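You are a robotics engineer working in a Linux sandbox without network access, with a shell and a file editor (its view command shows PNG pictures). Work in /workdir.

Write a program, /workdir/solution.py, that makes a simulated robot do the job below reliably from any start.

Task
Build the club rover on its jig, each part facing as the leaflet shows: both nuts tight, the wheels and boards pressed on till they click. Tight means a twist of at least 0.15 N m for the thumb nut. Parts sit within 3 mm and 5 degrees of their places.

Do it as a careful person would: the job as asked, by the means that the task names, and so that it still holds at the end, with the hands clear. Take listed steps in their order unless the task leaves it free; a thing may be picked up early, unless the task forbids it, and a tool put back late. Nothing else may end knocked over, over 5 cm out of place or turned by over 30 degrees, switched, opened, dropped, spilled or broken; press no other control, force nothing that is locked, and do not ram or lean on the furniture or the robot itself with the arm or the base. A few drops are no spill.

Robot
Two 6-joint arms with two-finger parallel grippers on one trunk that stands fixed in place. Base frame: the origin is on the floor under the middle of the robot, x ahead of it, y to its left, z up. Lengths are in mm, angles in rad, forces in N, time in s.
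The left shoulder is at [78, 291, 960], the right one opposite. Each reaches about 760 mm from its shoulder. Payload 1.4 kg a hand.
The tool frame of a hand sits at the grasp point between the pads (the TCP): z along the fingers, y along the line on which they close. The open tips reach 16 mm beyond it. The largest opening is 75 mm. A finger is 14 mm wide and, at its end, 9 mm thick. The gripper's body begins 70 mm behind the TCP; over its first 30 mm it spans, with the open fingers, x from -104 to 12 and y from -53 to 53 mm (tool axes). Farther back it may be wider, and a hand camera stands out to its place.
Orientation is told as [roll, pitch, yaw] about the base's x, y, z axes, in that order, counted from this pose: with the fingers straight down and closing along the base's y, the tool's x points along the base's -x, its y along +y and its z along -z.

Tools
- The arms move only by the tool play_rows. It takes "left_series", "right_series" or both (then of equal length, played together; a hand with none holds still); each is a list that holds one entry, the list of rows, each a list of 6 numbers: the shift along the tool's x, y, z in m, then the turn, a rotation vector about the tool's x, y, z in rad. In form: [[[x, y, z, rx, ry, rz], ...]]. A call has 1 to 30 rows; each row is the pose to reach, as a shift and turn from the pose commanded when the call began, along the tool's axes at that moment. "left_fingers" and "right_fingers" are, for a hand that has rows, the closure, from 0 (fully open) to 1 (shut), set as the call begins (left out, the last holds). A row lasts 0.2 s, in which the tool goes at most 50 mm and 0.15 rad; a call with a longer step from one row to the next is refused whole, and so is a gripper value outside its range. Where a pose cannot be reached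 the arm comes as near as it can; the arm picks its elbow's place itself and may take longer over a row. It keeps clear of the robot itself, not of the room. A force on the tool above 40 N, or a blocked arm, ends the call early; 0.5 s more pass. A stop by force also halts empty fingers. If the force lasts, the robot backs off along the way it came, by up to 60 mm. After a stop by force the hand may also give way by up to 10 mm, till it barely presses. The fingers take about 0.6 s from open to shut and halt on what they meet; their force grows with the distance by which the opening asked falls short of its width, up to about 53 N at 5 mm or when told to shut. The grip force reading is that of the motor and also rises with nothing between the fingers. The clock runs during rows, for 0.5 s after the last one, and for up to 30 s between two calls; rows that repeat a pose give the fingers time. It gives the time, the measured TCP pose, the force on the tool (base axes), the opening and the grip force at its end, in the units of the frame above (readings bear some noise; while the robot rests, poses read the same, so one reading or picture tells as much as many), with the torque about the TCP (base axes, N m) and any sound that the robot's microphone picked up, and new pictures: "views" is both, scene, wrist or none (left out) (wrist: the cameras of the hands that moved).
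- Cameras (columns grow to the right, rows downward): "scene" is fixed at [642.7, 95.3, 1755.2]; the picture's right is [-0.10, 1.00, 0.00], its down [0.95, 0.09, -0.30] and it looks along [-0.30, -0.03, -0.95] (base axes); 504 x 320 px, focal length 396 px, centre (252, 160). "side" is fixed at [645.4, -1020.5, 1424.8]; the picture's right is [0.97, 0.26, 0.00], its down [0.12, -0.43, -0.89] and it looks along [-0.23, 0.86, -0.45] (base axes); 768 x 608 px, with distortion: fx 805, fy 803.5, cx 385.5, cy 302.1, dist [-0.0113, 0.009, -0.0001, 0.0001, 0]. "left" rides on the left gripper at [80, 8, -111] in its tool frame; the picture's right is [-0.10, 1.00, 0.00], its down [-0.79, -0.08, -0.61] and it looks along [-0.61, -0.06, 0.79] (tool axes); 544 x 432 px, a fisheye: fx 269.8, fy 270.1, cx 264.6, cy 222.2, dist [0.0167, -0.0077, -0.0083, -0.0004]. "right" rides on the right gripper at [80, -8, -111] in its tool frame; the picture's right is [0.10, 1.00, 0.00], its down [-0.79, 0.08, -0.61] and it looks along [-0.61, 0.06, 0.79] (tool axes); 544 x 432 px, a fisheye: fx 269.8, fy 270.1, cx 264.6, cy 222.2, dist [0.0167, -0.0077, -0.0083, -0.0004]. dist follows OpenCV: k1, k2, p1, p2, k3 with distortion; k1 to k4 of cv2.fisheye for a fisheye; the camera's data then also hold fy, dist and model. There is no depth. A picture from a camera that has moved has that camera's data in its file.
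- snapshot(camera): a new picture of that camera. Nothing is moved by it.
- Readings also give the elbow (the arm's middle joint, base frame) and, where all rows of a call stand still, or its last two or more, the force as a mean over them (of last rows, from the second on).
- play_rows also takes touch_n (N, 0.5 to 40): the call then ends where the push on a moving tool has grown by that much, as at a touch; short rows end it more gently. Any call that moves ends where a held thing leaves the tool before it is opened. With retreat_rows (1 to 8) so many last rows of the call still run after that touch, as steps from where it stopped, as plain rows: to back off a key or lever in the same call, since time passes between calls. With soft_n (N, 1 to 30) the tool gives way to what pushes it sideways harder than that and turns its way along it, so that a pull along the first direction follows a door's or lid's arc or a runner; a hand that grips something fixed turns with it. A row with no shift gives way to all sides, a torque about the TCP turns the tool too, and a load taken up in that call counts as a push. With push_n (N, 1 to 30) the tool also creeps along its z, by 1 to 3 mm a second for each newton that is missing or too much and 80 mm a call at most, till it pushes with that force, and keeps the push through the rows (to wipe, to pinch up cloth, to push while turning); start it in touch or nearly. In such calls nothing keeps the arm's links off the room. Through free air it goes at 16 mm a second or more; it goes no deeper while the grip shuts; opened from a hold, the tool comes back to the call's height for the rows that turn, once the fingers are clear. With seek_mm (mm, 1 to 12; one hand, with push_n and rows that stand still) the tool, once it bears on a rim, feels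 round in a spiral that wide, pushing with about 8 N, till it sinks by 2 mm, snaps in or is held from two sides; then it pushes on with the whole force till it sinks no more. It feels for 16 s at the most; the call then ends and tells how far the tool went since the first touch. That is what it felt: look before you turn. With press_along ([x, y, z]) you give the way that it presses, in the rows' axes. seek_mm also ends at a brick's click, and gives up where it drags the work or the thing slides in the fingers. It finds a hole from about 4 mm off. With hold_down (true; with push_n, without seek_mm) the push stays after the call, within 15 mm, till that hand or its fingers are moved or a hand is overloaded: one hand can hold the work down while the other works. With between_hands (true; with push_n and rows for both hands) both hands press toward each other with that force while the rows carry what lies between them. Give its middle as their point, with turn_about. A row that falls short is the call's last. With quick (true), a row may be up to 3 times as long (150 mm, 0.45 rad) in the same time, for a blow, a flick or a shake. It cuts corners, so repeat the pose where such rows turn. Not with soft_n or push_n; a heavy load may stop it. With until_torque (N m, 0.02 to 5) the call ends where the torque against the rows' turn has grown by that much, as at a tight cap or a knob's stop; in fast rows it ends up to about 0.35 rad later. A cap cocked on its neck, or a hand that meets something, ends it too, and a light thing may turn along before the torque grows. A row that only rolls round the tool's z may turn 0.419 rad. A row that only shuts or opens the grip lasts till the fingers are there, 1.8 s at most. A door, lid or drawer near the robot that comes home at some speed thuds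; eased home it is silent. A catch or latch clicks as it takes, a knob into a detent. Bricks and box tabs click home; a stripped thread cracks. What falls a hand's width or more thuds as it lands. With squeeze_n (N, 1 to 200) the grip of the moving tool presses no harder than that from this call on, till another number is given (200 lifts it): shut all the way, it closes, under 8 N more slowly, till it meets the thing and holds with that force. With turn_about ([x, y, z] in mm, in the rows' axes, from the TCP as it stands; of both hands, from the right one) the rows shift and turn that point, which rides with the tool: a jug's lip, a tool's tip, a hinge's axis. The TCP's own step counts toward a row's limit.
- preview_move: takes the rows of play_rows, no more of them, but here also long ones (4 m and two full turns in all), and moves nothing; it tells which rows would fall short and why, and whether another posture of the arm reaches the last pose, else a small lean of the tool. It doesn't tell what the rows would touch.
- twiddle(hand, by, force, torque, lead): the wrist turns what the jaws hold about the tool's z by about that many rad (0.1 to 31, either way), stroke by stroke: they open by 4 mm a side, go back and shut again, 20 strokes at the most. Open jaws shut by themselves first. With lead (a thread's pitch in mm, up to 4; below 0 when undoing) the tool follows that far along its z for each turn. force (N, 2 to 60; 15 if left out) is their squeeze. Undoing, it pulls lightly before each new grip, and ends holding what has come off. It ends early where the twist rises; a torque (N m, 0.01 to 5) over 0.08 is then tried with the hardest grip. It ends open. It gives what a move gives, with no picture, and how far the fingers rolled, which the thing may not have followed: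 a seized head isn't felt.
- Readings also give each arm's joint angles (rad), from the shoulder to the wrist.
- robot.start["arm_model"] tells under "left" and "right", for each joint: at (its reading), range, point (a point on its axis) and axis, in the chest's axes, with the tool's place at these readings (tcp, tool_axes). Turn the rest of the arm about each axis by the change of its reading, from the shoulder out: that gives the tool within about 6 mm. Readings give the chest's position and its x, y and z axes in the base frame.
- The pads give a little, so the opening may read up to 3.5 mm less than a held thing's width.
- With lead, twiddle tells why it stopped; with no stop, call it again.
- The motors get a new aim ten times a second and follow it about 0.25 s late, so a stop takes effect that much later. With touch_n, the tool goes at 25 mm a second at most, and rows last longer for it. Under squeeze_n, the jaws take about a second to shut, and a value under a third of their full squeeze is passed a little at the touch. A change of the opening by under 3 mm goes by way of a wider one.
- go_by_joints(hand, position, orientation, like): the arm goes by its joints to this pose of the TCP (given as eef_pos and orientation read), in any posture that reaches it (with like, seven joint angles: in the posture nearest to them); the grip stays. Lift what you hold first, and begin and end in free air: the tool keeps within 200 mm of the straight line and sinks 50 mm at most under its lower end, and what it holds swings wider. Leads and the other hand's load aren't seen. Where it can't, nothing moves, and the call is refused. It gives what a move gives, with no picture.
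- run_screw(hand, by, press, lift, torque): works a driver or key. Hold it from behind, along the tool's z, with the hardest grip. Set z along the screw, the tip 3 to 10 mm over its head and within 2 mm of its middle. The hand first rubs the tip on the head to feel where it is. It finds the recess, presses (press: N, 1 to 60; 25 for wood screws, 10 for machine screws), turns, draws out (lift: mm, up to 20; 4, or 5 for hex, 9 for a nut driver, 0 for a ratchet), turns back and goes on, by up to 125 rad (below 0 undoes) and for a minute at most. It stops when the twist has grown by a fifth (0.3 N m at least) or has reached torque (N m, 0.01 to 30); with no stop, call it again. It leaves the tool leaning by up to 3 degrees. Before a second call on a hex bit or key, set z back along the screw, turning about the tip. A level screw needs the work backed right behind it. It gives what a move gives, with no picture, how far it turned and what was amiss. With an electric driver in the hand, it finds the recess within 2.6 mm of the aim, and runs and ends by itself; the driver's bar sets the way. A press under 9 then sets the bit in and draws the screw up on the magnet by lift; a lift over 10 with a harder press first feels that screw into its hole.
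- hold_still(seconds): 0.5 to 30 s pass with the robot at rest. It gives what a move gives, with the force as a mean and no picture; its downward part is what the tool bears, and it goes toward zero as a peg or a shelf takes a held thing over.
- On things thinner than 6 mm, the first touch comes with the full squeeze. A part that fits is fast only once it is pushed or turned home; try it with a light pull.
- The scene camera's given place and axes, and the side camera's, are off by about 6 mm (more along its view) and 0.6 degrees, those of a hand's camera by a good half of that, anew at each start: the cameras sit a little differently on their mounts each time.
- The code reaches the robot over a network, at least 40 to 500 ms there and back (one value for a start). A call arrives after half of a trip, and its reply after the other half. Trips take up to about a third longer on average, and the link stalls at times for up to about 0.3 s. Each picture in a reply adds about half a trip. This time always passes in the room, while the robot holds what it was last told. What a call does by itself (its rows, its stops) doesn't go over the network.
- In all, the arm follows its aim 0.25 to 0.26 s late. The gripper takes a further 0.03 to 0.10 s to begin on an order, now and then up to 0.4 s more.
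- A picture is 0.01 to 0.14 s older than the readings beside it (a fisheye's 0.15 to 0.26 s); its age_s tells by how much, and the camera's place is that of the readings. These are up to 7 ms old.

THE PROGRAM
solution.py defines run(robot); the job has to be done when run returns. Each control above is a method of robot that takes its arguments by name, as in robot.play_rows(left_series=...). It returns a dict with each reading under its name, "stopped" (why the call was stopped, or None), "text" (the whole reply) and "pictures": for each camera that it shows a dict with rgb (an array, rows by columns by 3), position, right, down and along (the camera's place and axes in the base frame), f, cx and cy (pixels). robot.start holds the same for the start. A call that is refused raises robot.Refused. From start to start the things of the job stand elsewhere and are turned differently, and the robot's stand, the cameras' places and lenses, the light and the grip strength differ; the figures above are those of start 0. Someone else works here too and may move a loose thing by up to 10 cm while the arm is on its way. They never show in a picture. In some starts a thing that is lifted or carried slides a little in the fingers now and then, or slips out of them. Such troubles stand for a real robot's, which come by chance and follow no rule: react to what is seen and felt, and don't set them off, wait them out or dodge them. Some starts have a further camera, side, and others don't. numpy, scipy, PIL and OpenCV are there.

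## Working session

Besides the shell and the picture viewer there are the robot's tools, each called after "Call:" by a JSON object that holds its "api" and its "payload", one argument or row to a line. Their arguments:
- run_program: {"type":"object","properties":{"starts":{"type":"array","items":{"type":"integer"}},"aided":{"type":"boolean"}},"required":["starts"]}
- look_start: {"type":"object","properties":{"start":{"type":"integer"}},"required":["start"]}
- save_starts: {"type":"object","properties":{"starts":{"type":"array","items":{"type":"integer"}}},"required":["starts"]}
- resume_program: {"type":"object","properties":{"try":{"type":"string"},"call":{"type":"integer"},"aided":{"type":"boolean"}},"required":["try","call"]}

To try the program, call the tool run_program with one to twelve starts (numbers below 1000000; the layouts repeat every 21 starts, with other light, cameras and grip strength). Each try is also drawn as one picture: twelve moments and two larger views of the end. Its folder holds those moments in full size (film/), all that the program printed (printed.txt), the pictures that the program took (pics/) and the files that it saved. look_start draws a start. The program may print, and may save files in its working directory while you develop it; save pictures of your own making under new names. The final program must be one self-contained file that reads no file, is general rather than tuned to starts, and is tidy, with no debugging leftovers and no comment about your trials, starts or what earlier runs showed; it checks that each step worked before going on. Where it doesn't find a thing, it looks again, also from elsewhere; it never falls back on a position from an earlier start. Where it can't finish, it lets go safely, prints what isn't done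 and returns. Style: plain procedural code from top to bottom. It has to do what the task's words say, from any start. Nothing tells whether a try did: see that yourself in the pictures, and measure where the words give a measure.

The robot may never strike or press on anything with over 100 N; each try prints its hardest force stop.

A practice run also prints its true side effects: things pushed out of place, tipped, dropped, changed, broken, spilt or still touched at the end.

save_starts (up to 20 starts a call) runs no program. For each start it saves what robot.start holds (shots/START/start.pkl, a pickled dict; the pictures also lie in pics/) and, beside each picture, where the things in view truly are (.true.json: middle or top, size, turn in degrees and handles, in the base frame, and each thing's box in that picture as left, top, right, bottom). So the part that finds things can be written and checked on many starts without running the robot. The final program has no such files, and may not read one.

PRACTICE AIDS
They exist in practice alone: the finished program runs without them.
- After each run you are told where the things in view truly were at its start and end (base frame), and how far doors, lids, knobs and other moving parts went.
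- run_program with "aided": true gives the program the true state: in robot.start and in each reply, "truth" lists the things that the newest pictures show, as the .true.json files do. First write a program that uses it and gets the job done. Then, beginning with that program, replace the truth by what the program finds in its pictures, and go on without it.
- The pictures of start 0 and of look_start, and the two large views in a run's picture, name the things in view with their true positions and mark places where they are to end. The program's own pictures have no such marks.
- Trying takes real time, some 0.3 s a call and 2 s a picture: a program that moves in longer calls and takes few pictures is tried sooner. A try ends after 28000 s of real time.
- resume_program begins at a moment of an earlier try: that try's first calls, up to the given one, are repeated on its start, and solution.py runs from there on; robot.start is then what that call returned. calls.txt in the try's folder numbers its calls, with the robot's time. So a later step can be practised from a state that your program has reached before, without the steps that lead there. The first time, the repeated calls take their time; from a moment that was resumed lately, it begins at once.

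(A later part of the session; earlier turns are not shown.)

```bash
cd /workdir; sed -n 2200,2562p solution.py
```

```text
    return along if engaged else None


def grip_higher(job, arm, seat):
    """Shifts the fingers up on a part that stands in its socket, if they would touch down before it is home."""
    pose, lacking = arm.held.pose, -clearance(height_map(job, [arm.held])[0], on_way(job, arm, seat, 0), pad_points(arm.gap))
    if 1 < lacking < 9:
        stay(job, arm, 3, arm.gap + 5)
        hover(job, arm, shift(0, 0, lacking + 1.5) @ actual(job, arm), 1.2, 3)
        stay(job, arm, 3, 0)
        arm.grip = inverse(actual(job, arm)) @ pose


def check_seated(job, views):
    """Makes sure that the parts which only rest in their places, till a nut holds them, have not been knocked out."""
    built = [part for part in job.parts if part.done]
    for part in built if not any(part.fast for part in built) else ():
        in_sight, edges, colour = np.reshape([presence(job, part, part.pose, view) for view in views if view.sure], (-1, 3)).T
        if in_sight.sum() > 0.7 and in_sight @ (edges + colour / 10 - 0.3) < 0:
            for undone in [other for other in built if other is part or other.kind is CLAMP]:
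                undone.done = False
                lose_sight_of(undone)
            raise Trouble(f"the {part.name} has come out of its place")


def put_in(job, arm, goal):
    """Brings the held part into its place, lets go and looks where it has come to rest."""
    part, seat, views = arm.held, inverse(job.chassis) @ goal, []
    part.turns = 0
    if way_to_go(job, part) is None:
        travel_to(job, arm, on_way(job, arm, seat, part.stroke - part.drop + 8))
        views = [look(job, arm)]
        check_grip(job, arm, views)
        views += watch(job, arm, part)
        refit_chassis(job, views)
        check_grip(job, arm, views)
        for attempt, aside in enumerate(FEELING_SPOTS[[0, 0, 1, 2, 3, 0, 4, 5]] * (1 + 0.3 * min(part.tries, 2))):
            if attempt:
                creep(job, arm, on_way(job, arm, seat, part.stroke - part.drop + 7))
                views = measure(job, arm, len(views) > 1, attempt % 3 == 2)
            if arm.fit < 0.35:
                views = measure(job, arm, len(views) > 1)
            if arm.fit < 0.23:
                raise Trouble(f"it is not clear how the {part.name} sits in the fingers")
            check_seated(job, views)
            if corner_first(job, arm, seat) if part.foot else feel_in(job, arm, seat, aside):
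                if push_home(job, arm, seat):
                    break
                relax(job, arm)
                measure(job, arm, len(views) > 1)
                if (way_to_go(job, part) or 9) < 3.5:
                    break
                if part.kind is SONAR:
                    grip_higher(job, arm, seat)
        else:
            creep(job, arm, on_way(job, arm, seat, part.stroke - part.drop + 9))
            raise Trouble(f"the {part.name} does not go in")
    else:
        push_home(job, arm, seat)
    relax(job, arm)
    release(job, arm)
    part.pose = job.chassis @ shift(-part.way * 5 * (part.kind is NUT)) @ pose_of(seat[:3, :3], part.home[:3, 3])
    if part.kind is CLAMP:
        homes = job.chassis @ part.home @ part.kind.turns
        part.pose = homes[apart(homes, part.pose)[1].argmin()]
    part.fast = clicked(job)
    views = measure(job, arm, len(views) > 1)
    check_place(job, part, views)
    if part.kind is CLAMP:
        check_seated(job, views)


def check_place(job, part, views):
    """Finds a part at or near its place and notes whether it is done.

    A part that is seen to be home, and gives no click however often it is pressed, has clicked unheard.
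    """
    found = refit(job, part, part.pose, views)
    part.pose = found.pose
    lose_sight_of(part)
    along, across, angle = off_home(job, part)
    part.plain = found.score > 0.3 and way_to_go(job, part) is not None
    if part.clicks:
        part.presses = (part.presses + 1) * (part.plain and along < 2)
        part.done = part.fast or part.presses >= MOST_PRESSES
    else:
        level = angle < (8 if part.kind is NUT else 6.5 if part.kind is MOTOR else 4.5)
        part.done = (part.fast or part.kind is not NUT) and found.score > 0.25 and -3.5 < along < 2 and across < 2.6 and level
    if part.done and part.clicks:
        part.pose = job.chassis @ part.home


def draw_nearer(job, part, drag):
    """Rests the tip of a shut hand on a part at the edge of the arm's reach and draws it nearer."""
    arm, planned_for = drag.arm, carry(part.pose, part.kind.middle)
    travel_to(job, arm, shift(0, 0, 15) @ drag.tool, 0)
    confirm_place(job, arm, part)
    start = shift(carry(part.pose, part.kind.middle) - planned_for) @ drag.tool
    hover(job, arm, shift(0, 0, 4) @ start, (1.2, 1.2, 2), 5)
    press(job, arm, [shift(0, 0, up) @ start for up in (3, 2, 1, 0, 0, 0)], np.outer((0, 0, 0, 0.6, 1.2, 1.8), -UP))
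    landed = actual(job, arm)
    tools = [shift(far * drag.way) @ start for far in np.linspace(0, DRAG, 19)]
    press(job, arm, tools, [-1.8 * UP] * len(tools))
    part.pose = shift((actual(job, arm) - landed)[:3, 3] * (1, 1, 0)) @ part.pose
    lose_sight_of(part)
    creep(job, arm, shift(0, 0, 25) @ actual(job, arm), 7)


def fetch(job, part, move):
    """Takes a part from an awkward place to the open mat. If the fingers hardly reach round it, it is only drawn nearer."""
    drag = plan_drag(job, part) if move is None or (move.true is not None and move.spare < 1.2) else None
    if drag is not None:
        return draw_nearer(job, part, drag)
    if move is None:
        raise Trouble(f"no hand can get at the {part.name}")
    pick(job, part, move)
    check_grip(job, move.arm, [look(job, move.arm)], askew=move.true is not None)
    put_aside(job, move.arm)
    part.fetched = True


def move_part(job, part):
    """Takes a part to its place, or to where it can be grasped better."""
    move = plan_move(job, part) or (plan_move(job, part, 0.45) if part.fetched else None)
    if move is None:
        return fetch(job, part, plan_fetch(job, part))
    pick(job, part, move)
    if move.taker is not None:
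        hand_over(job, move.arm, move.taker)
        move = move.taker
    if move.final:
        put_in(job, move.arm, move.goal)
    else:
        lay_down(job, move.arm, move.goal)


# ---------------------------------------------------------------- tightening a nut

NUT_OPENING, NUT_TWIST = 38.0, 0.22
THREAD_PITCH, THREAD_LENGTH = 0.8, 4.6


def plan_strokes(job, part):
    """The arm and grasp that can turn a nut farthest, with the nut's poses along one clockwise stroke."""
    maps, grasps = height_map(job, [part]), grasps_for(NUT)
    seat = job.chassis @ shift(0, 0, 2.5) @ part.home
    poses, best = seat @ turn(2, -np.radians(np.arange(0, 720, 6))), None
    for arm in job.arms.values():
        cost, tools = grasp_table(job, arm, grasps, poses[:60], maps, (NUT_OPENING - 22.7) / 2, (0, 0, 6))
        cost, swing = np.r_[cost, cost], np.tile(solve(job, arm, tools)[0][..., 5], (2, 1))
        for length in range(24, 5, -1):
            windows = np.lib.stride_tricks.sliding_window_view(np.arange(120), length)[:60]
            total = cost[windows].mean(1) + cost[windows].max(1) / 2 + 40 / length
            total[np.abs(np.diff(swing[windows], axis=1)).max(1) > 0.5] = np.inf
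            first, grasp = np.unravel_index(total.argmin(), total.shape)
            if total[first, grasp] < (best.cost if best else np.inf):
                best = Record(cost=total[first, grasp], arm=arm, grasp=grasps.poses[grasp], poses=poses[windows[first]])
    if best is None:
        raise Trouble(f"no hand can turn the {part.name}")
    return best


def stroke_angles(job, plan):
    """The nut's angle at each row of a stroke: gently at first, and slower where the elbow has to swing."""
    elbow = joints_for(job, plan.arm, plan.poses @ plan.grasp)[:, 2]
    run = np.r_[0, np.cumsum(np.maximum(np.abs(np.diff(elbow)) / 0.11, 0.78))]
    return np.interp(np.r_[0, 0.4, np.linspace(1.1, run[-1], min(int(run[-1]) + 1, 29))], run, np.radians(6) * np.arange(len(run)))


def stroke(job, arm, plan, height, push):
    """Turns the nut through one stroke and swings the open fingers back. Gives the angle turned, and whether the twist stopped it."""
    angles = stroke_angles(job, plan)
    nuts = shift(0, 0, height) @ job.chassis @ plan.start @ turn(2, -angles)
    q = joints_for(job, arm, nuts @ plan.grasp)
    for attempt in range(4):
        if attempt or np.abs((actual(job, arm) - nuts[0] @ plan.grasp)[:3, 3]).max() > 2.2:
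            hover(job, arm, nuts[0] @ plan.grasp, 2.2, 2 + attempt)
        stay(job, arm, 2, 0, squeeze_n=50)
        if 19 < arm.gap < 25:
            break
        stay(job, arm, 2, NUT_OPENING)
    else:
        raise Trouble("the nut is not between the fingers")
    rows = q + np.linspace(1, 0, len(q))[:, None] * arm.lead + [force_offset(job, arm, row, nuts[0, :3, 3], -push * UP) for row in q]
    reply = play(job, arm, rows[1:], until_torque=NUT_TWIST)
    reached = norm(q - arm.q).argmin()
    back = (q + np.linspace(1, 0, len(q))[:, None] * arm.lead)[:reached:2][::-1]
    play(job, arm, np.r_[[q[reached]] * 2, back, q[:1] + arm.lead], NUT_OPENING, quick=True)
    learn_lead(job, arm, q[0], 0.4)
    return angles[reached], bool(reply["stopped"])


def tighten(job, part):
    """Turns a nut down, stroke by stroke, until it withstands the twist time after time.

    The joints' friction can feign a twist. So it takes more such stops in a row once one has proved false,
    or while the nut can't yet have come down the whole thread.
    """
    plan = plan_strokes(job, part)
    arm, plan.start = plan.arm, inverse(job.chassis) @ plan.poses[0]
    standoff = plan.poses[0] @ plan.grasp @ shift(0, 0, -STANDOFF)
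    park(job, job.arms[OTHER[arm.hand]])
    travel_to(job, arm, standoff, NUT_OPENING)
    refit_chassis(job, [look(job, arm)])
    creep(job, arm, standoff @ shift(0, 0, STANDOFF - 14))
    turns, withstood, needed, height, part.fast = 0, 0, 2, way_to_go(job, part), False
    while not part.fast and turns < 9:
        left = np.clip(height - 2.3 - THREAD_PITCH * turns, 0, 2.5)
        angle, stopped = stroke(job, arm, plan, left, 1.5 if turns < 1 and height > 3 else 0.3)
        turns, part.turns = turns + angle / (2 * np.pi), part.turns + angle / (2 * np.pi)
        if withstood and not (stopped and angle < 0.6):
            withstood, needed = 0, min(needed + 1, 7)
        withstood += stopped
        part.fast = withstood >= (needed if part.turns * THREAD_PITCH > THREAD_LENGTH else 7)
    creep(job, arm, standoff, 5)
    part.pose = job.chassis @ shift(0, 0, 1) @ part.home
    views = [look(job, arm)]
    views += watch(job, arm, part)
    refit_chassis(job, views)
    check_place(job, part, views)


# ---------------------------------------------------------------- the job

TRIES = 12


def draw_back(job, arm):
    """Takes a hand a little way back and up from whatever it is near."""
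    regain_aim(job, arm)
    tool = actual(job, arm)
    if clearance(height_map(job, [arm.held])[2], tool, hand_points(arm)) < 15:
        back = -arm.held.way * 14 if arm.held is not None and way_to_go(job, arm.held) is not None else -tool[:3, 2] * 20
        for step in (back, back + 15 * UP):
            with suppress(Trouble):
                creep(job, arm, shift(step) @ tool, 5)


def recover(job):
    """Gets both hands empty and clear after something went wrong."""
    for arm in sorted(job.arms.values(), key=lambda arm: arm.held is not None):
        with suppress(Trouble):
            if arm.held is not None and arm.gap < arm.width - 6:
                part, arm.held = arm.held, None
                lose_sight_of(part)
                part.pose, part.spot[2] = None, MAT + 10
            elif arm.held is not None and way_to_go(job, arm.held) is not None:
                relax(job, arm)
                release(job, arm)
            elif arm.held is None:
                stay(job, arm, 2, min(75, max(arm.gap + 6, 20)))
            draw_back(job, arm)
            if arm.held is not None:
                put_aside(job, arm)
        if arm.held is not None:
            with suppress(Trouble):
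                release(job, arm)


def set_back(job, part, trouble):
    print(f"{trouble}; trying again")
    part.tries += 1
    recover(job)
    lose_sight_of(part)


def clear_the_way(job, part):
    """Takes away the loose parts that lie where this one has to pass on its way in."""
    way_in = job.chassis @ between(part.home, shift(-part.way * (part.stroke + 14)) @ part.home, 6)
    for other in job.parts:
        if other is not part and not other.done and other.pose is not None and way_to_go(job, other) is None:
            if distance_to(part.kind.shape, carry(inverse(way_in) @ other.pose, other.kind.shape.points[::7])).min() < 8:
                locate(job, other)
                fetch(job, other, plan_fetch(job, other))


def build_in(job, part):
    """Works on a part until it is in its place. An earlier part that is knocked out meanwhile is put back first."""
    for _ in range(TRIES):
        for earlier in takewhile(lambda other: other is not part, job.parts):
            if not earlier.done:
                build_in(job, earlier)
        try:
            clear_the_way(job, part)
            locate(job, part)
            if part.kind is NUT and way_to_go(job, part) is not None:
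                tighten(job, part)
            else:
                move_part(job, part)
        except (Trouble, ValueError) as trouble:
            set_back(job, part, trouble)
        if part.done:
            return
    raise Trouble(f"the {part.name} could not be built in")


def press_again(job):
    """If something was heard to come off, presses the wheels and boards in turn till as many have clicked as are on."""
    fitted = [part for part in job.parts if part.clicks and part.done]
    for part in fitted[-2::-1] + fitted[::-1]:
        if job.clicks >= len(fitted):
            break
        move = plan_move(job, part)
        if move is not None and move.final and move.taker is None:
            part.done, part.presses = False, MOST_PRESSES - 1
            build_in(job, part)
    job.clicks = len(fitted)


def barred_later(job, number):
    """Whether a part is harder to get at once the parts before it are built in than it is now."""
    built = [Record(**{**vars(part), "pose": part.home}) for part in job.parts[:number]]
    later = plan_fetch(Record(**{**vars(job), "parts": built + job.parts[number:]}), job.parts[number])
    now = plan_fetch(job, job.parts[number]) if later is None or later.true is not None else None
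    return now is not None and (later is None or now.cost < later.cost - 0.5)


def fetch_early(job):
    """Takes to the open mat those parts which the half-built rover would bar the hands from."""
    for number, part in enumerate(job.parts):
        for _ in range(4):
            try:
                if part.pose is None:
                    locate(job, part)
                if not barred_later(job, number):
                    break
                locate(job, part)
                fetch(job, part, plan_fetch(job, part))
            except (Trouble, ValueError) as trouble:
                set_back(job, part, trouble)


def look_round(job):
    """Learns how the arms stand and where the parts lie."""
    for arm in job.arms.values():
        park(job, arm)
    views = survey(job, bench_points())
    for arm in job.arms.values():
        calibrate_mount(arm, [view for view in views if view.hand == arm.hand])
    find_leaflet(job, views)
    find_parts(job, views)
    for part in job.parts:
        if part.pose is None:
            with suppress(Trouble):
                locate(job, part)


def run(robot):
    job = start_job(robot)
    try:
        look_round(job)
        fetch_early(job)
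        for part in job.parts:
            build_in(job, part)
            press_again(job)
    except Exception as trouble:
        print(f"Giving up: {trouble}.")
        recover(job)
    for arm in job.arms.values():
        with suppress(Trouble):
            park(job, arm)
    missing = [part.name for part in job.parts if not part.done]
    print("Not done: " + ", ".join(missing) + "." if missing else "The rover is built.")
```

```bash
cd /workdir; python3 - <<'E'
import ast,re,collections
s=open('solution.py').read()
t=ast.parse(s)
names=collections.Counter(n.id for n in ast.walk(t) if isinstance(n,ast.Name) and isinstance(n.ctx,ast.Load))
attrs=collections.Counter(n.attr for n in ast.walk(t) if isinstance(n,ast.Attribute) and isinstance(n.ctx,ast.Load))
for n in t.body:
    if isinstance(n,ast.FunctionDef) and names[n.name]==0: print('unused def',n.name)
    if isinstance(n,ast.Assign):
        for x in ast.walk(n):
            if isinstance(x,ast.Name) and isinstance(x.ctx,ast.Store) and names[x.id]==0: print('unused',x.id)
    if isinstance(n,(ast.Import,ast.ImportFrom)):
        for a in n.names:
            if names[a.asname or a.name]==0: print('unused import',a.name)
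for f in ast.walk(t):
    if isinstance(f,ast.FunctionDef):
        ld={n.id for n in ast.walk(f) if isinstance(n,ast.Name) and isinstance(n.ctx,ast.Load)}
        st={n.id for n in ast.walk(f) if isinstance(n,ast.Name) and isinstance(n.ctx,ast.Store)}|{a.arg for a in f.args.args}
        for x in st-ld:
            if x!='_': print('local unused',f.name,x)
import builtins
defined={n.id for n in ast.walk(t) if isinstance(n,ast.Name) and isinstance(n.ctx,ast.Store)}|{n.name for n in ast.walk(t) if isinstance(n,(ast.FunctionDef,ast.ClassDef))}|{a.arg for n in ast.walk(t) if isinstance(n,ast.arguments) for a in n.args+[n.vararg,n.kwarg] if a}|{a.asname or a.name for n in ast.walk(t) if isinstance(n,(ast.Import,ast.ImportFrom)) for a in n.names}|{n.name for n in ast.walk(t) if isinstance(n,ast.ExceptHandler)}
print('undefined',[x for x in names if x not in defined and not hasattr(builtins,x)])
for c in ast.walk(t):
    if isinstance(c,ast.Call) and getattr(c.func,'id','')=='Record':
        for k in c.keywords:
            if k.arg and attrs[k.arg]==0: print('field unused',k.arg)
print(re.findall(r'open\(|pickle|truth|imwrite|dbg',s))
E
```

```text
unused def glide
local unused arm_spheres flange
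undefined ['sides']
field unused side
[]
```

Call:
{"api": "run_program", "payload": {
  "starts": [470,473,474,478,480,481]
}}

```text
start 470: the program ran to its end; ended at 1532 s after 647 calls; force stops 0; side effects: none; picture: runs/066_start470/film.png
truly, at the start (base frame, mm): battery holder middle [580.0, 316.0, 760.0], turned 104.0 degrees; gear motor middle [451.0, 136.0, 761.0], turned 82.0 degrees; gear motor middle [450.0, -177.0, 761.0], turned 98.0 degrees; motor clamp middle [446.0, 240.0, 762.0], turned -90.0 degrees; thumb nut middle [569.0, 190.0, 757.0], turned 106.0 degrees; thumb nut middle [351.0, -31.0, 749.0], turned 53.0 degrees; drive wheel middle [590.0, 140.0, 778.0], turned 180.0 degrees; drive wheel middle [590.0, -180.0, 778.0], turned 0.0 degrees; controller board middle [475.0, -347.0, 766.0], turned -1.0 degrees; line sensor middle [333.0, -285.0, 754.0], turned -103.0 degrees; sonar module middle [689.0, -141.0, 748.0], turned 93.0 degrees; knurled nut middle [619.0, -445.0, 757.0], turned 180.0 degrees
truly, at the end (base frame, mm): battery holder middle [573.0, -20.0, 784.0], turned 90.0 degrees; gear motor middle [571.0, 33.0, 785.0], turned 90.0 degrees; gear motor middle [571.0, -73.0, 785.0], turned 90.0 degrees; motor clamp middle [581.0, -21.0, 800.0], turned -89.0 degrees; thumb nut middle [581.0, 7.0, 811.0], turned 60.0 degrees; thumb nut middle [581.0, -47.0, 811.0], turned 140.0 degrees; drive wheel middle [592.0, 50.0, 785.0], turned 177.0 degrees; drive wheel middle [591.0, -90.0, 785.0], turned 13.0 degrees; controller board middle [505.0, -20.0, 789.0], turned -90.0 degrees; line sensor middle [435.0, -20.0, 779.0], turned -90.0 degrees; sonar module middle [463.0, -20.0, 792.0],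 turned -89.0 degrees
truly, parts that move: brown mailer left front ear turns from 90 (shut) to 0 (open) degrees: -0 at the start, -0 to -0 on the way, -0 at the end; brown mailer front wall turns from 90 (shut) to 0 (open) degrees: 0 at the start, 0 to 0 on the way, 0 at the end; brown mailer right front ear turns from 90 (shut) to 0 (open) degrees: -0 at the start, -0 to -0 on the way, -0 at the end
The rover is built.

start 473: the program ran to its end; ended at 1371 s after 597 calls; force stops 0; side effects: none; picture: runs/066_start473/film.png
truly, at the start (base frame, mm): battery holder middle [544.0, 262.0, 760.0], turned 85.0 degrees; gear motor middle [451.0, 136.0, 761.0], turned 85.0 degrees; gear motor middle [450.0, -177.0, 761.0], turned 95.0 degrees; motor clamp middle [446.0, 240.0, 762.0], turned -90.0 degrees; thumb nut middle [395.0, 314.0, 757.0], turned 9.0 degrees; thumb nut middle [390.0, 72.0, 757.0], turned 83.0 degrees; drive wheel middle [590.0, 140.0, 778.0], turned 180.0 degrees; drive wheel middle [590.0, -180.0, 778.0], turned 0.0 degrees; controller board middle [537.0, -370.0, 762.0], turned 54.0 degrees; line sensor middle [345.0, -249.0, 752.0], turned -97.0 degrees; sonar module middle [421.0, -313.0, 758.0], turned 86.0 degrees; rover chassis middle [525.0, -20.0, 787.0], turned -90.0 degrees; green work board middle [516.0, -20.0, 757.0], turned -90.0 degrees; yellow banana plug middle [620.0, 464.0, 746.0], turned 91.0 degrees; yellow banana plug middle [620.0, 424.0, 746.0], turned -95.0 degrees; black banana plug middle [620.0, 488.0, 746.0], turned 112.0 degrees
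truly, at the end (base frame, mm): battery holder middle [573.0, -20.0, 784.0], turned 90.0 degrees; gear motor middle [571.0, 33.0, 785.0], turned 89.0 degrees; gear motor middle [571.0, -73.0, 785.0], turned 91.0 degrees; motor clamp middle [581.0, -21.0, 800.0], turned -89.0 degrees; thumb nut middle [581.0, 7.0, 811.0], turned 4.0 degrees; thumb nut middle [581.0, -47.0, 811.0], turned -44.0 degrees; drive wheel middle [591.0, 50.0, 785.0], turned 123.0 degrees; drive wheel middle [592.0, -90.0, 785.0], turned 2.0 degrees; controller board middle [505.0, -20.0, 789.0], turned -90.0 degrees; line sensor middle [435.0, -20.0, 779.0], turned -90.0 degrees; sonar module middle [462.0, -21.0, 793.0], turned -89.0 degrees
The rover is built.

start 474: the program ran to its end; ended at 3660 s after 1557 calls; force stops 0; side effects: none; picture: runs/066_start474/film.png
truly, at the start (base frame, mm): battery holder middle [517.0, 147.0, 760.0], turned 92.0 degrees; gear motor middle [451.0, 86.0, 761.0], turned 83.0 degrees; gear motor middle [451.0, -227.0, 761.0], turned 94.0 degrees; motor clamp middle [446.0, 190.0, 762.0], turned -90.0 degrees; thumb nut middle [349.0, 78.0, 748.0], turned -1.0 degrees; thumb nut middle [514.0, 66.0, 757.0], turned -159.0 degrees; drive wheel middle [590.0, 90.0, 778.0], turned 180.0 degrees; drive wheel middle [589.0, -230.0, 778.0], turned 0.0 degrees; controller board middle [658.0, -332.0, 762.0], turned 147.0 degrees; line sensor middle [377.0, -408.0, 762.0], turned 125.0 degrees; sonar module middle [403.0, -208.0, 758.0], turned 75.0 degrees; black banana plug middle [620.0, 438.0, 746.0], turned 112.0 degrees; yellow banana plug middle [620.0, 414.0, 746.0], turned 91.0 degrees; black banana plug middle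 [620.0, 478.0, 746.0], turned 91.0 degrees; yellow banana plug middle [620.0, 374.0, 746.0], turned -95.0 degrees; red banana plug middle [620.0, 350.0, 746.0], turned 117.0 degrees
truly, at the end (base frame, mm): battery holder middle [562.0, -72.0, 785.0], turned 89.0 degrees; gear motor middle [562.0, -18.0, 786.0], turned 25.0 degrees; gear motor middle [560.0, -125.0, 786.0], turned 152.0 degrees; motor clamp middle [571.0, -72.0, 801.0], turned -92.0 degrees; thumb nut middle [571.0, -45.0, 812.0], turned -84.0 degrees; thumb nut middle [570.0, -99.0, 812.0], turned 156.0 degrees; drive wheel middle [583.0, -2.0, 785.0], turned 178.0 degrees; drive wheel middle [580.0, -142.0, 785.0], turned 2.0 degrees; controller board middle [494.0, -70.0, 791.0], turned -92.0 degrees; line sensor middle [425.0, -68.0, 783.0], turned -91.0 degrees; sonar module middle [452.0, -69.0, 795.0], turned -91.0 degrees
truly, parts that move: brown mailer left front ear turns from 90 (shut) to 0 (open) degrees: -0 at the start, -0 to -0 on the way, -0 at the end
the sonar does not go in; trying again
the sonar does not go in; trying again
the controller is not where it was; trying again
the right wheel is not where it was; trying again
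a move of the left arm was refused: row 1 steps farther than a row can; nothing moved; trying again
the left wheel does not go in; trying again
the controller is not where it was; trying again
The rover is built.

start 478: the program ran to its end; ended at 959 s after 364 calls; force stops 0; side effects: none; picture: runs/066_start478/film.png
truly, at the start (base frame, mm): battery holder middle [667.0, -81.0, 760.0], turned 1.0 degrees; gear motor middle [451.0, 36.0, 761.0], turned 82.0 degrees; gear motor middle [450.0, -277.0, 761.0], turned 97.0 degrees; motor clamp middle [446.0, 140.0, 762.0], turned -90.0 degrees; thumb nut middle [480.0, 252.0, 749.0], turned -9.0 degrees; thumb nut middle [388.0, 200.0, 757.0], turned 164.0 degrees; drive wheel middle [590.0, 40.0, 778.0], turned 180.0 degrees; drive wheel middle [589.0, -280.0, 778.0], turned 0.0 degrees; controller board middle [498.0, -480.0, 756.0], turned 117.0 degrees; line sensor middle [387.0, -468.0, 762.0], turned -163.0 degrees; sonar module middle [385.0, -273.0, 758.0], turned 119.0 degrees; rover chassis middle [525.0, -120.0, 787.0], turned -90.0 degrees; green work board middle [516.0, -120.0, 757.0], turned -90.0 degrees; black banana plug middle [620.0, 428.0, 746.0], turned 91.0 degrees; black banana plug middle [620.0, 388.0, 746.0], turned 112.0 degrees; yellow banana plug middle [620.0, 364.0, 746.0], turned 91.0 degrees
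truly, at the end (base frame, mm): battery holder middle [573.0, -120.0, 784.0], turned 91.0 degrees; gear motor middle [571.0, -67.0, 785.0], turned 46.0 degrees; gear motor middle [572.0, -173.0, 785.0], turned -148.0 degrees; motor clamp middle [581.0, -120.0, 800.0], turned -88.0 degrees; thumb nut middle [581.0, -93.0, 811.0], turned -102.0 degrees; thumb nut middle [697.0, -91.0, 747.0], turned 172.0 degrees; drive wheel middle [590.0, 40.0, 778.0], turned 180.0 degrees; drive wheel middle [589.0, -280.0, 778.0], turned 0.0 degrees; controller board middle [498.0, -480.0, 756.0], turned 117.0 degrees; line sensor middle [387.0, -468.0, 762.0], turned -163.0 degrees; sonar module middle [385.0, -273.0, 758.0], turned 119.0 degrees
no hand can get at the right thumb nut; trying again
no hand can get at the right thumb nut; trying again
no hand can get at the right thumb nut; trying again
no hand can get at the right thumb nut; trying again
no hand can get at the right thumb nut; trying again
no hand can get at the right thumb nut; trying again
no hand can get at the right thumb nut; trying again
no hand can get at the right thumb nut; trying again
no hand can get at the right thumb nut; trying again
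no hand can get at the right thumb nut; trying again
no hand can get at the right thumb nut; trying again
Giving up: the right thumb nut could not be built in.
Not done: right thumb nut, left wheel, right wheel, controller, line sensor, sonar.

start 480: the program ran to its end; ended at 1323 s after 528 calls; force stops 0; side effects: none; picture: runs/066_start480/film.png
truly, at the start (base frame, mm): battery holder middle [389.0, 196.0, 760.0], turned -84.0 degrees; gear motor middle [451.0, 136.0, 761.0], turned 86.0 degrees; gear motor middle [450.0, -177.0, 761.0], turned 94.0 degrees; motor clamp middle [446.0, 240.0, 762.0], turned -90.0 degrees; thumb nut middle [340.0, 95.0, 747.0], turned 140.0 degrees; thumb nut middle [448.0, 88.0, 757.0], turned -99.0 degrees; drive wheel middle [590.0, 140.0, 778.0], turned 180.0 degrees; drive wheel middle [590.0, -180.0, 778.0], turned 0.0 degrees; controller board middle [661.0, -340.0, 756.0], turned 3.0 degrees; line sensor middle [538.0, -359.0, 762.0], turned -6.0 degrees; sonar module middle [375.0, -345.0, 758.0], turned -26.0 degrees; yellow banana plug middle [620.0, 424.0, 746.0], turned -95.0 degrees; red banana plug middle [620.0, 400.0, 746.0], turned 117.0 degrees; yellow banana plug middle [620.0, 464.0, 746.0], turned 91.0 degrees; black banana plug middle [620.0, 488.0, 746.0], turned 112.0 degrees; red banana plug middle [620.0, 360.0, 746.0], turned 94.0 degrees
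truly, at the end (base frame, mm): battery holder middle [573.0, -20.0, 784.0], turned -90.0 degrees; gear motor middle [571.0, 33.0, 785.0], turned 90.0 degrees; gear motor middle [571.0, -73.0, 785.0], turned 91.0 degrees; motor clamp middle [581.0, -19.0, 800.0], turned -89.0 degrees; thumb nut middle [581.0, 7.0, 811.0], turned 129.0 degrees; thumb nut middle [581.0, -47.0, 811.0], turned 107.0 degrees; drive wheel middle [591.0, 50.0, 785.0], turned 172.0 degrees; drive wheel middle [592.0, -90.0, 785.0], turned 3.0 degrees; controller board middle [505.0, -20.0, 789.0], turned -90.0 degrees; line sensor middle [436.0, -20.0, 779.0], turned -90.0 degrees; sonar module middle [463.0, -20.0, 792.0], turned -89.0 degrees
truly, parts that move: brown mailer front wall turns from 90 (shut) to 0 (open) degrees: 0 at the start, 0 to 0 on the way, 0 at the end; brown mailer right front ear turns from 90 (shut) to 0 (open) degrees: -0 at the start, -0 to -0 on the way, -0 at the end; brown mailer left front ear turns from 90 (shut) to 0 (open) degrees: -0 at the start, -0 to -0 on the way, -0 at the end
The rover is built.

start 481: the program ran to its end; ended at 1162 s after 494 calls; force stops 0; side effects: none; picture: runs/066_start481/film.png
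truly, at the start (base frame, mm): battery holder middle [569.0, 185.0, 760.0], turned -67.0 degrees; gear motor middle [351.0, 336.0, 761.0], turned 80.0 degrees; gear motor middle [351.0, 23.0, 761.0], turned 99.0 degrees; motor clamp middle [346.0, 440.0, 762.0], turned -90.0 degrees; thumb nut middle [430.0, 324.0, 757.0], turned 31.0 degrees; thumb nut middle [384.0, 550.0, 749.0], turned 176.0 degrees; drive wheel middle [490.0, 340.0, 778.0], turned 180.0 degrees; drive wheel middle [490.0, 20.0, 778.0], turned 0.0 degrees; controller board middle [486.0, -80.0, 772.0], turned -90.0 degrees; line sensor middle [311.0, -178.0, 762.0], turned 133.0 degrees; sonar module middle [612.0, -113.0, 748.0], turned 102.0 degrees; rover chassis middle [425.0, 180.0, 787.0], turned -90.0 degrees; green work board middle [416.0, 180.0, 757.0], turned -90.0 degrees; knurled nut middle [519.0, -245.0, 757.0], turned 180.0 degrees; rover leaflet middle [712.0, 201.0, 873.0], turned -90.0 degrees; red banana plug middle [520.0, 560.0, 746.0], turned 94.0 degrees
truly, at the end (base frame, mm): battery holder middle [474.0, 180.0, 784.0], turned -90.0 degrees; gear motor middle [472.0, 233.0, 785.0], turned 90.0 degrees; gear motor middle [472.0, 127.0, 785.0], turned 91.0 degrees; motor clamp middle [481.0, 180.0, 800.0], turned 90.0 degrees; thumb nut middle [481.0, 153.0, 811.0], turned -47.0 degrees; thumb nut middle [481.0, 207.0, 811.0], turned 50.0 degrees; drive wheel middle [492.0, 250.0, 785.0], turned 175.0 degrees; drive wheel middle [493.0, 110.0, 785.0], turned 6.0 degrees; controller board middle [405.0, 180.0, 789.0], turned -90.0 degrees; line sensor middle [336.0, 180.0, 779.0], turned -90.0 degrees; sonar module middle [363.0, 180.0, 792.0], turned -90.0 degrees
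the sonar is not between the fingers; trying again
The rover is built.
```

```bash
cd /workdir; ls runs/066_start478 runs/066_start474; cat runs/066_start478/printed.txt; wc -l runs/066_start478/calls.txt; tail -60 runs/066_start478/calls.txt | cut -c1-200
```

```text
runs/066_start474:
calls.txt
film
film.png
pics
printed.txt
solution.py

runs/066_start478:
calls.txt
film
film.png
pics
printed.txt
solution.py
no hand can get at the right thumb nut; trying again
no hand can get at the right thumb nut; trying again
no hand can get at the right thumb nut; trying again
no hand can get at the right thumb nut; trying again
no hand can get at the right thumb nut; trying again
no hand can get at the right thumb nut; trying again
no hand can get at the right thumb nut; trying again
no hand can get at the right thumb nut; trying again
no hand can get at the right thumb nut; trying again
no hand can get at the right thumb nut; trying again
no hand can get at the right thumb nut; trying again
Giving up: the right thumb nut could not be built in.
Not done: right thumb nut, left wheel, right wheel, controller, line sensor, sonar.
364 runs/066_start478/calls.txt
305 806.6 s snapshot
306 814.0 s play_rows
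307 815.4 s play_rows
308 816.7 s play_rows
309 817.5 s snapshot
310 819.8 s play_rows
311 820.6 s snapshot
312 829.2 s play_rows
313 830.4 s play_rows
314 831.8 s play_rows
315 832.6 s snapshot
316 835.2 s play_rows
317 836.0 s snapshot
318 845.2 s play_rows
319 846.3 s play_rows
320 847.7 s play_rows
321 848.5 s snapshot
322 851.1 s play_rows
323 852.0 s snapshot
324 861.3 s play_rows
325 862.4 s play_rows
326 863.8 s play_rows
327 864.6 s snapshot
328 867.1 s play_rows
329 868.0 s snapshot
330 877.0 s play_rows
331 878.1 s play_rows
332 880.1 s play_rows
333 881.9 s play_rows
334 883.5 s play_rows
335 884.3 s snapshot
336 886.9 s play_rows
337 887.7 s snapshot
338 896.7 s play_rows
339 897.9 s play_rows
340 899.3 s play_rows
341 900.1 s snapshot
342 902.7 s play_rows
343 903.5 s snapshot
344 912.3 s play_rows
345 913.5 s play_rows
346 915.4 s play_rows
347 917.1 s play_rows
348 918.7 s play_rows
349 919.5 s snapshot
350 922.1 s play_rows
351 922.9 s snapshot
352 931.7 s play_rows
353 932.8 s play_rows
354 934.3 s play_rows
355 935.1 s snapshot
356 937.7 s play_rows
357 938.5 s snapshot
358 947.3 s play_rows
359 948.5 s play_rows
360 950.2 s play_rows
361 951.9 s play_rows
362 953.1 s play_rows
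363 954.2 s play_rows
364 958.8 s play_rows
```

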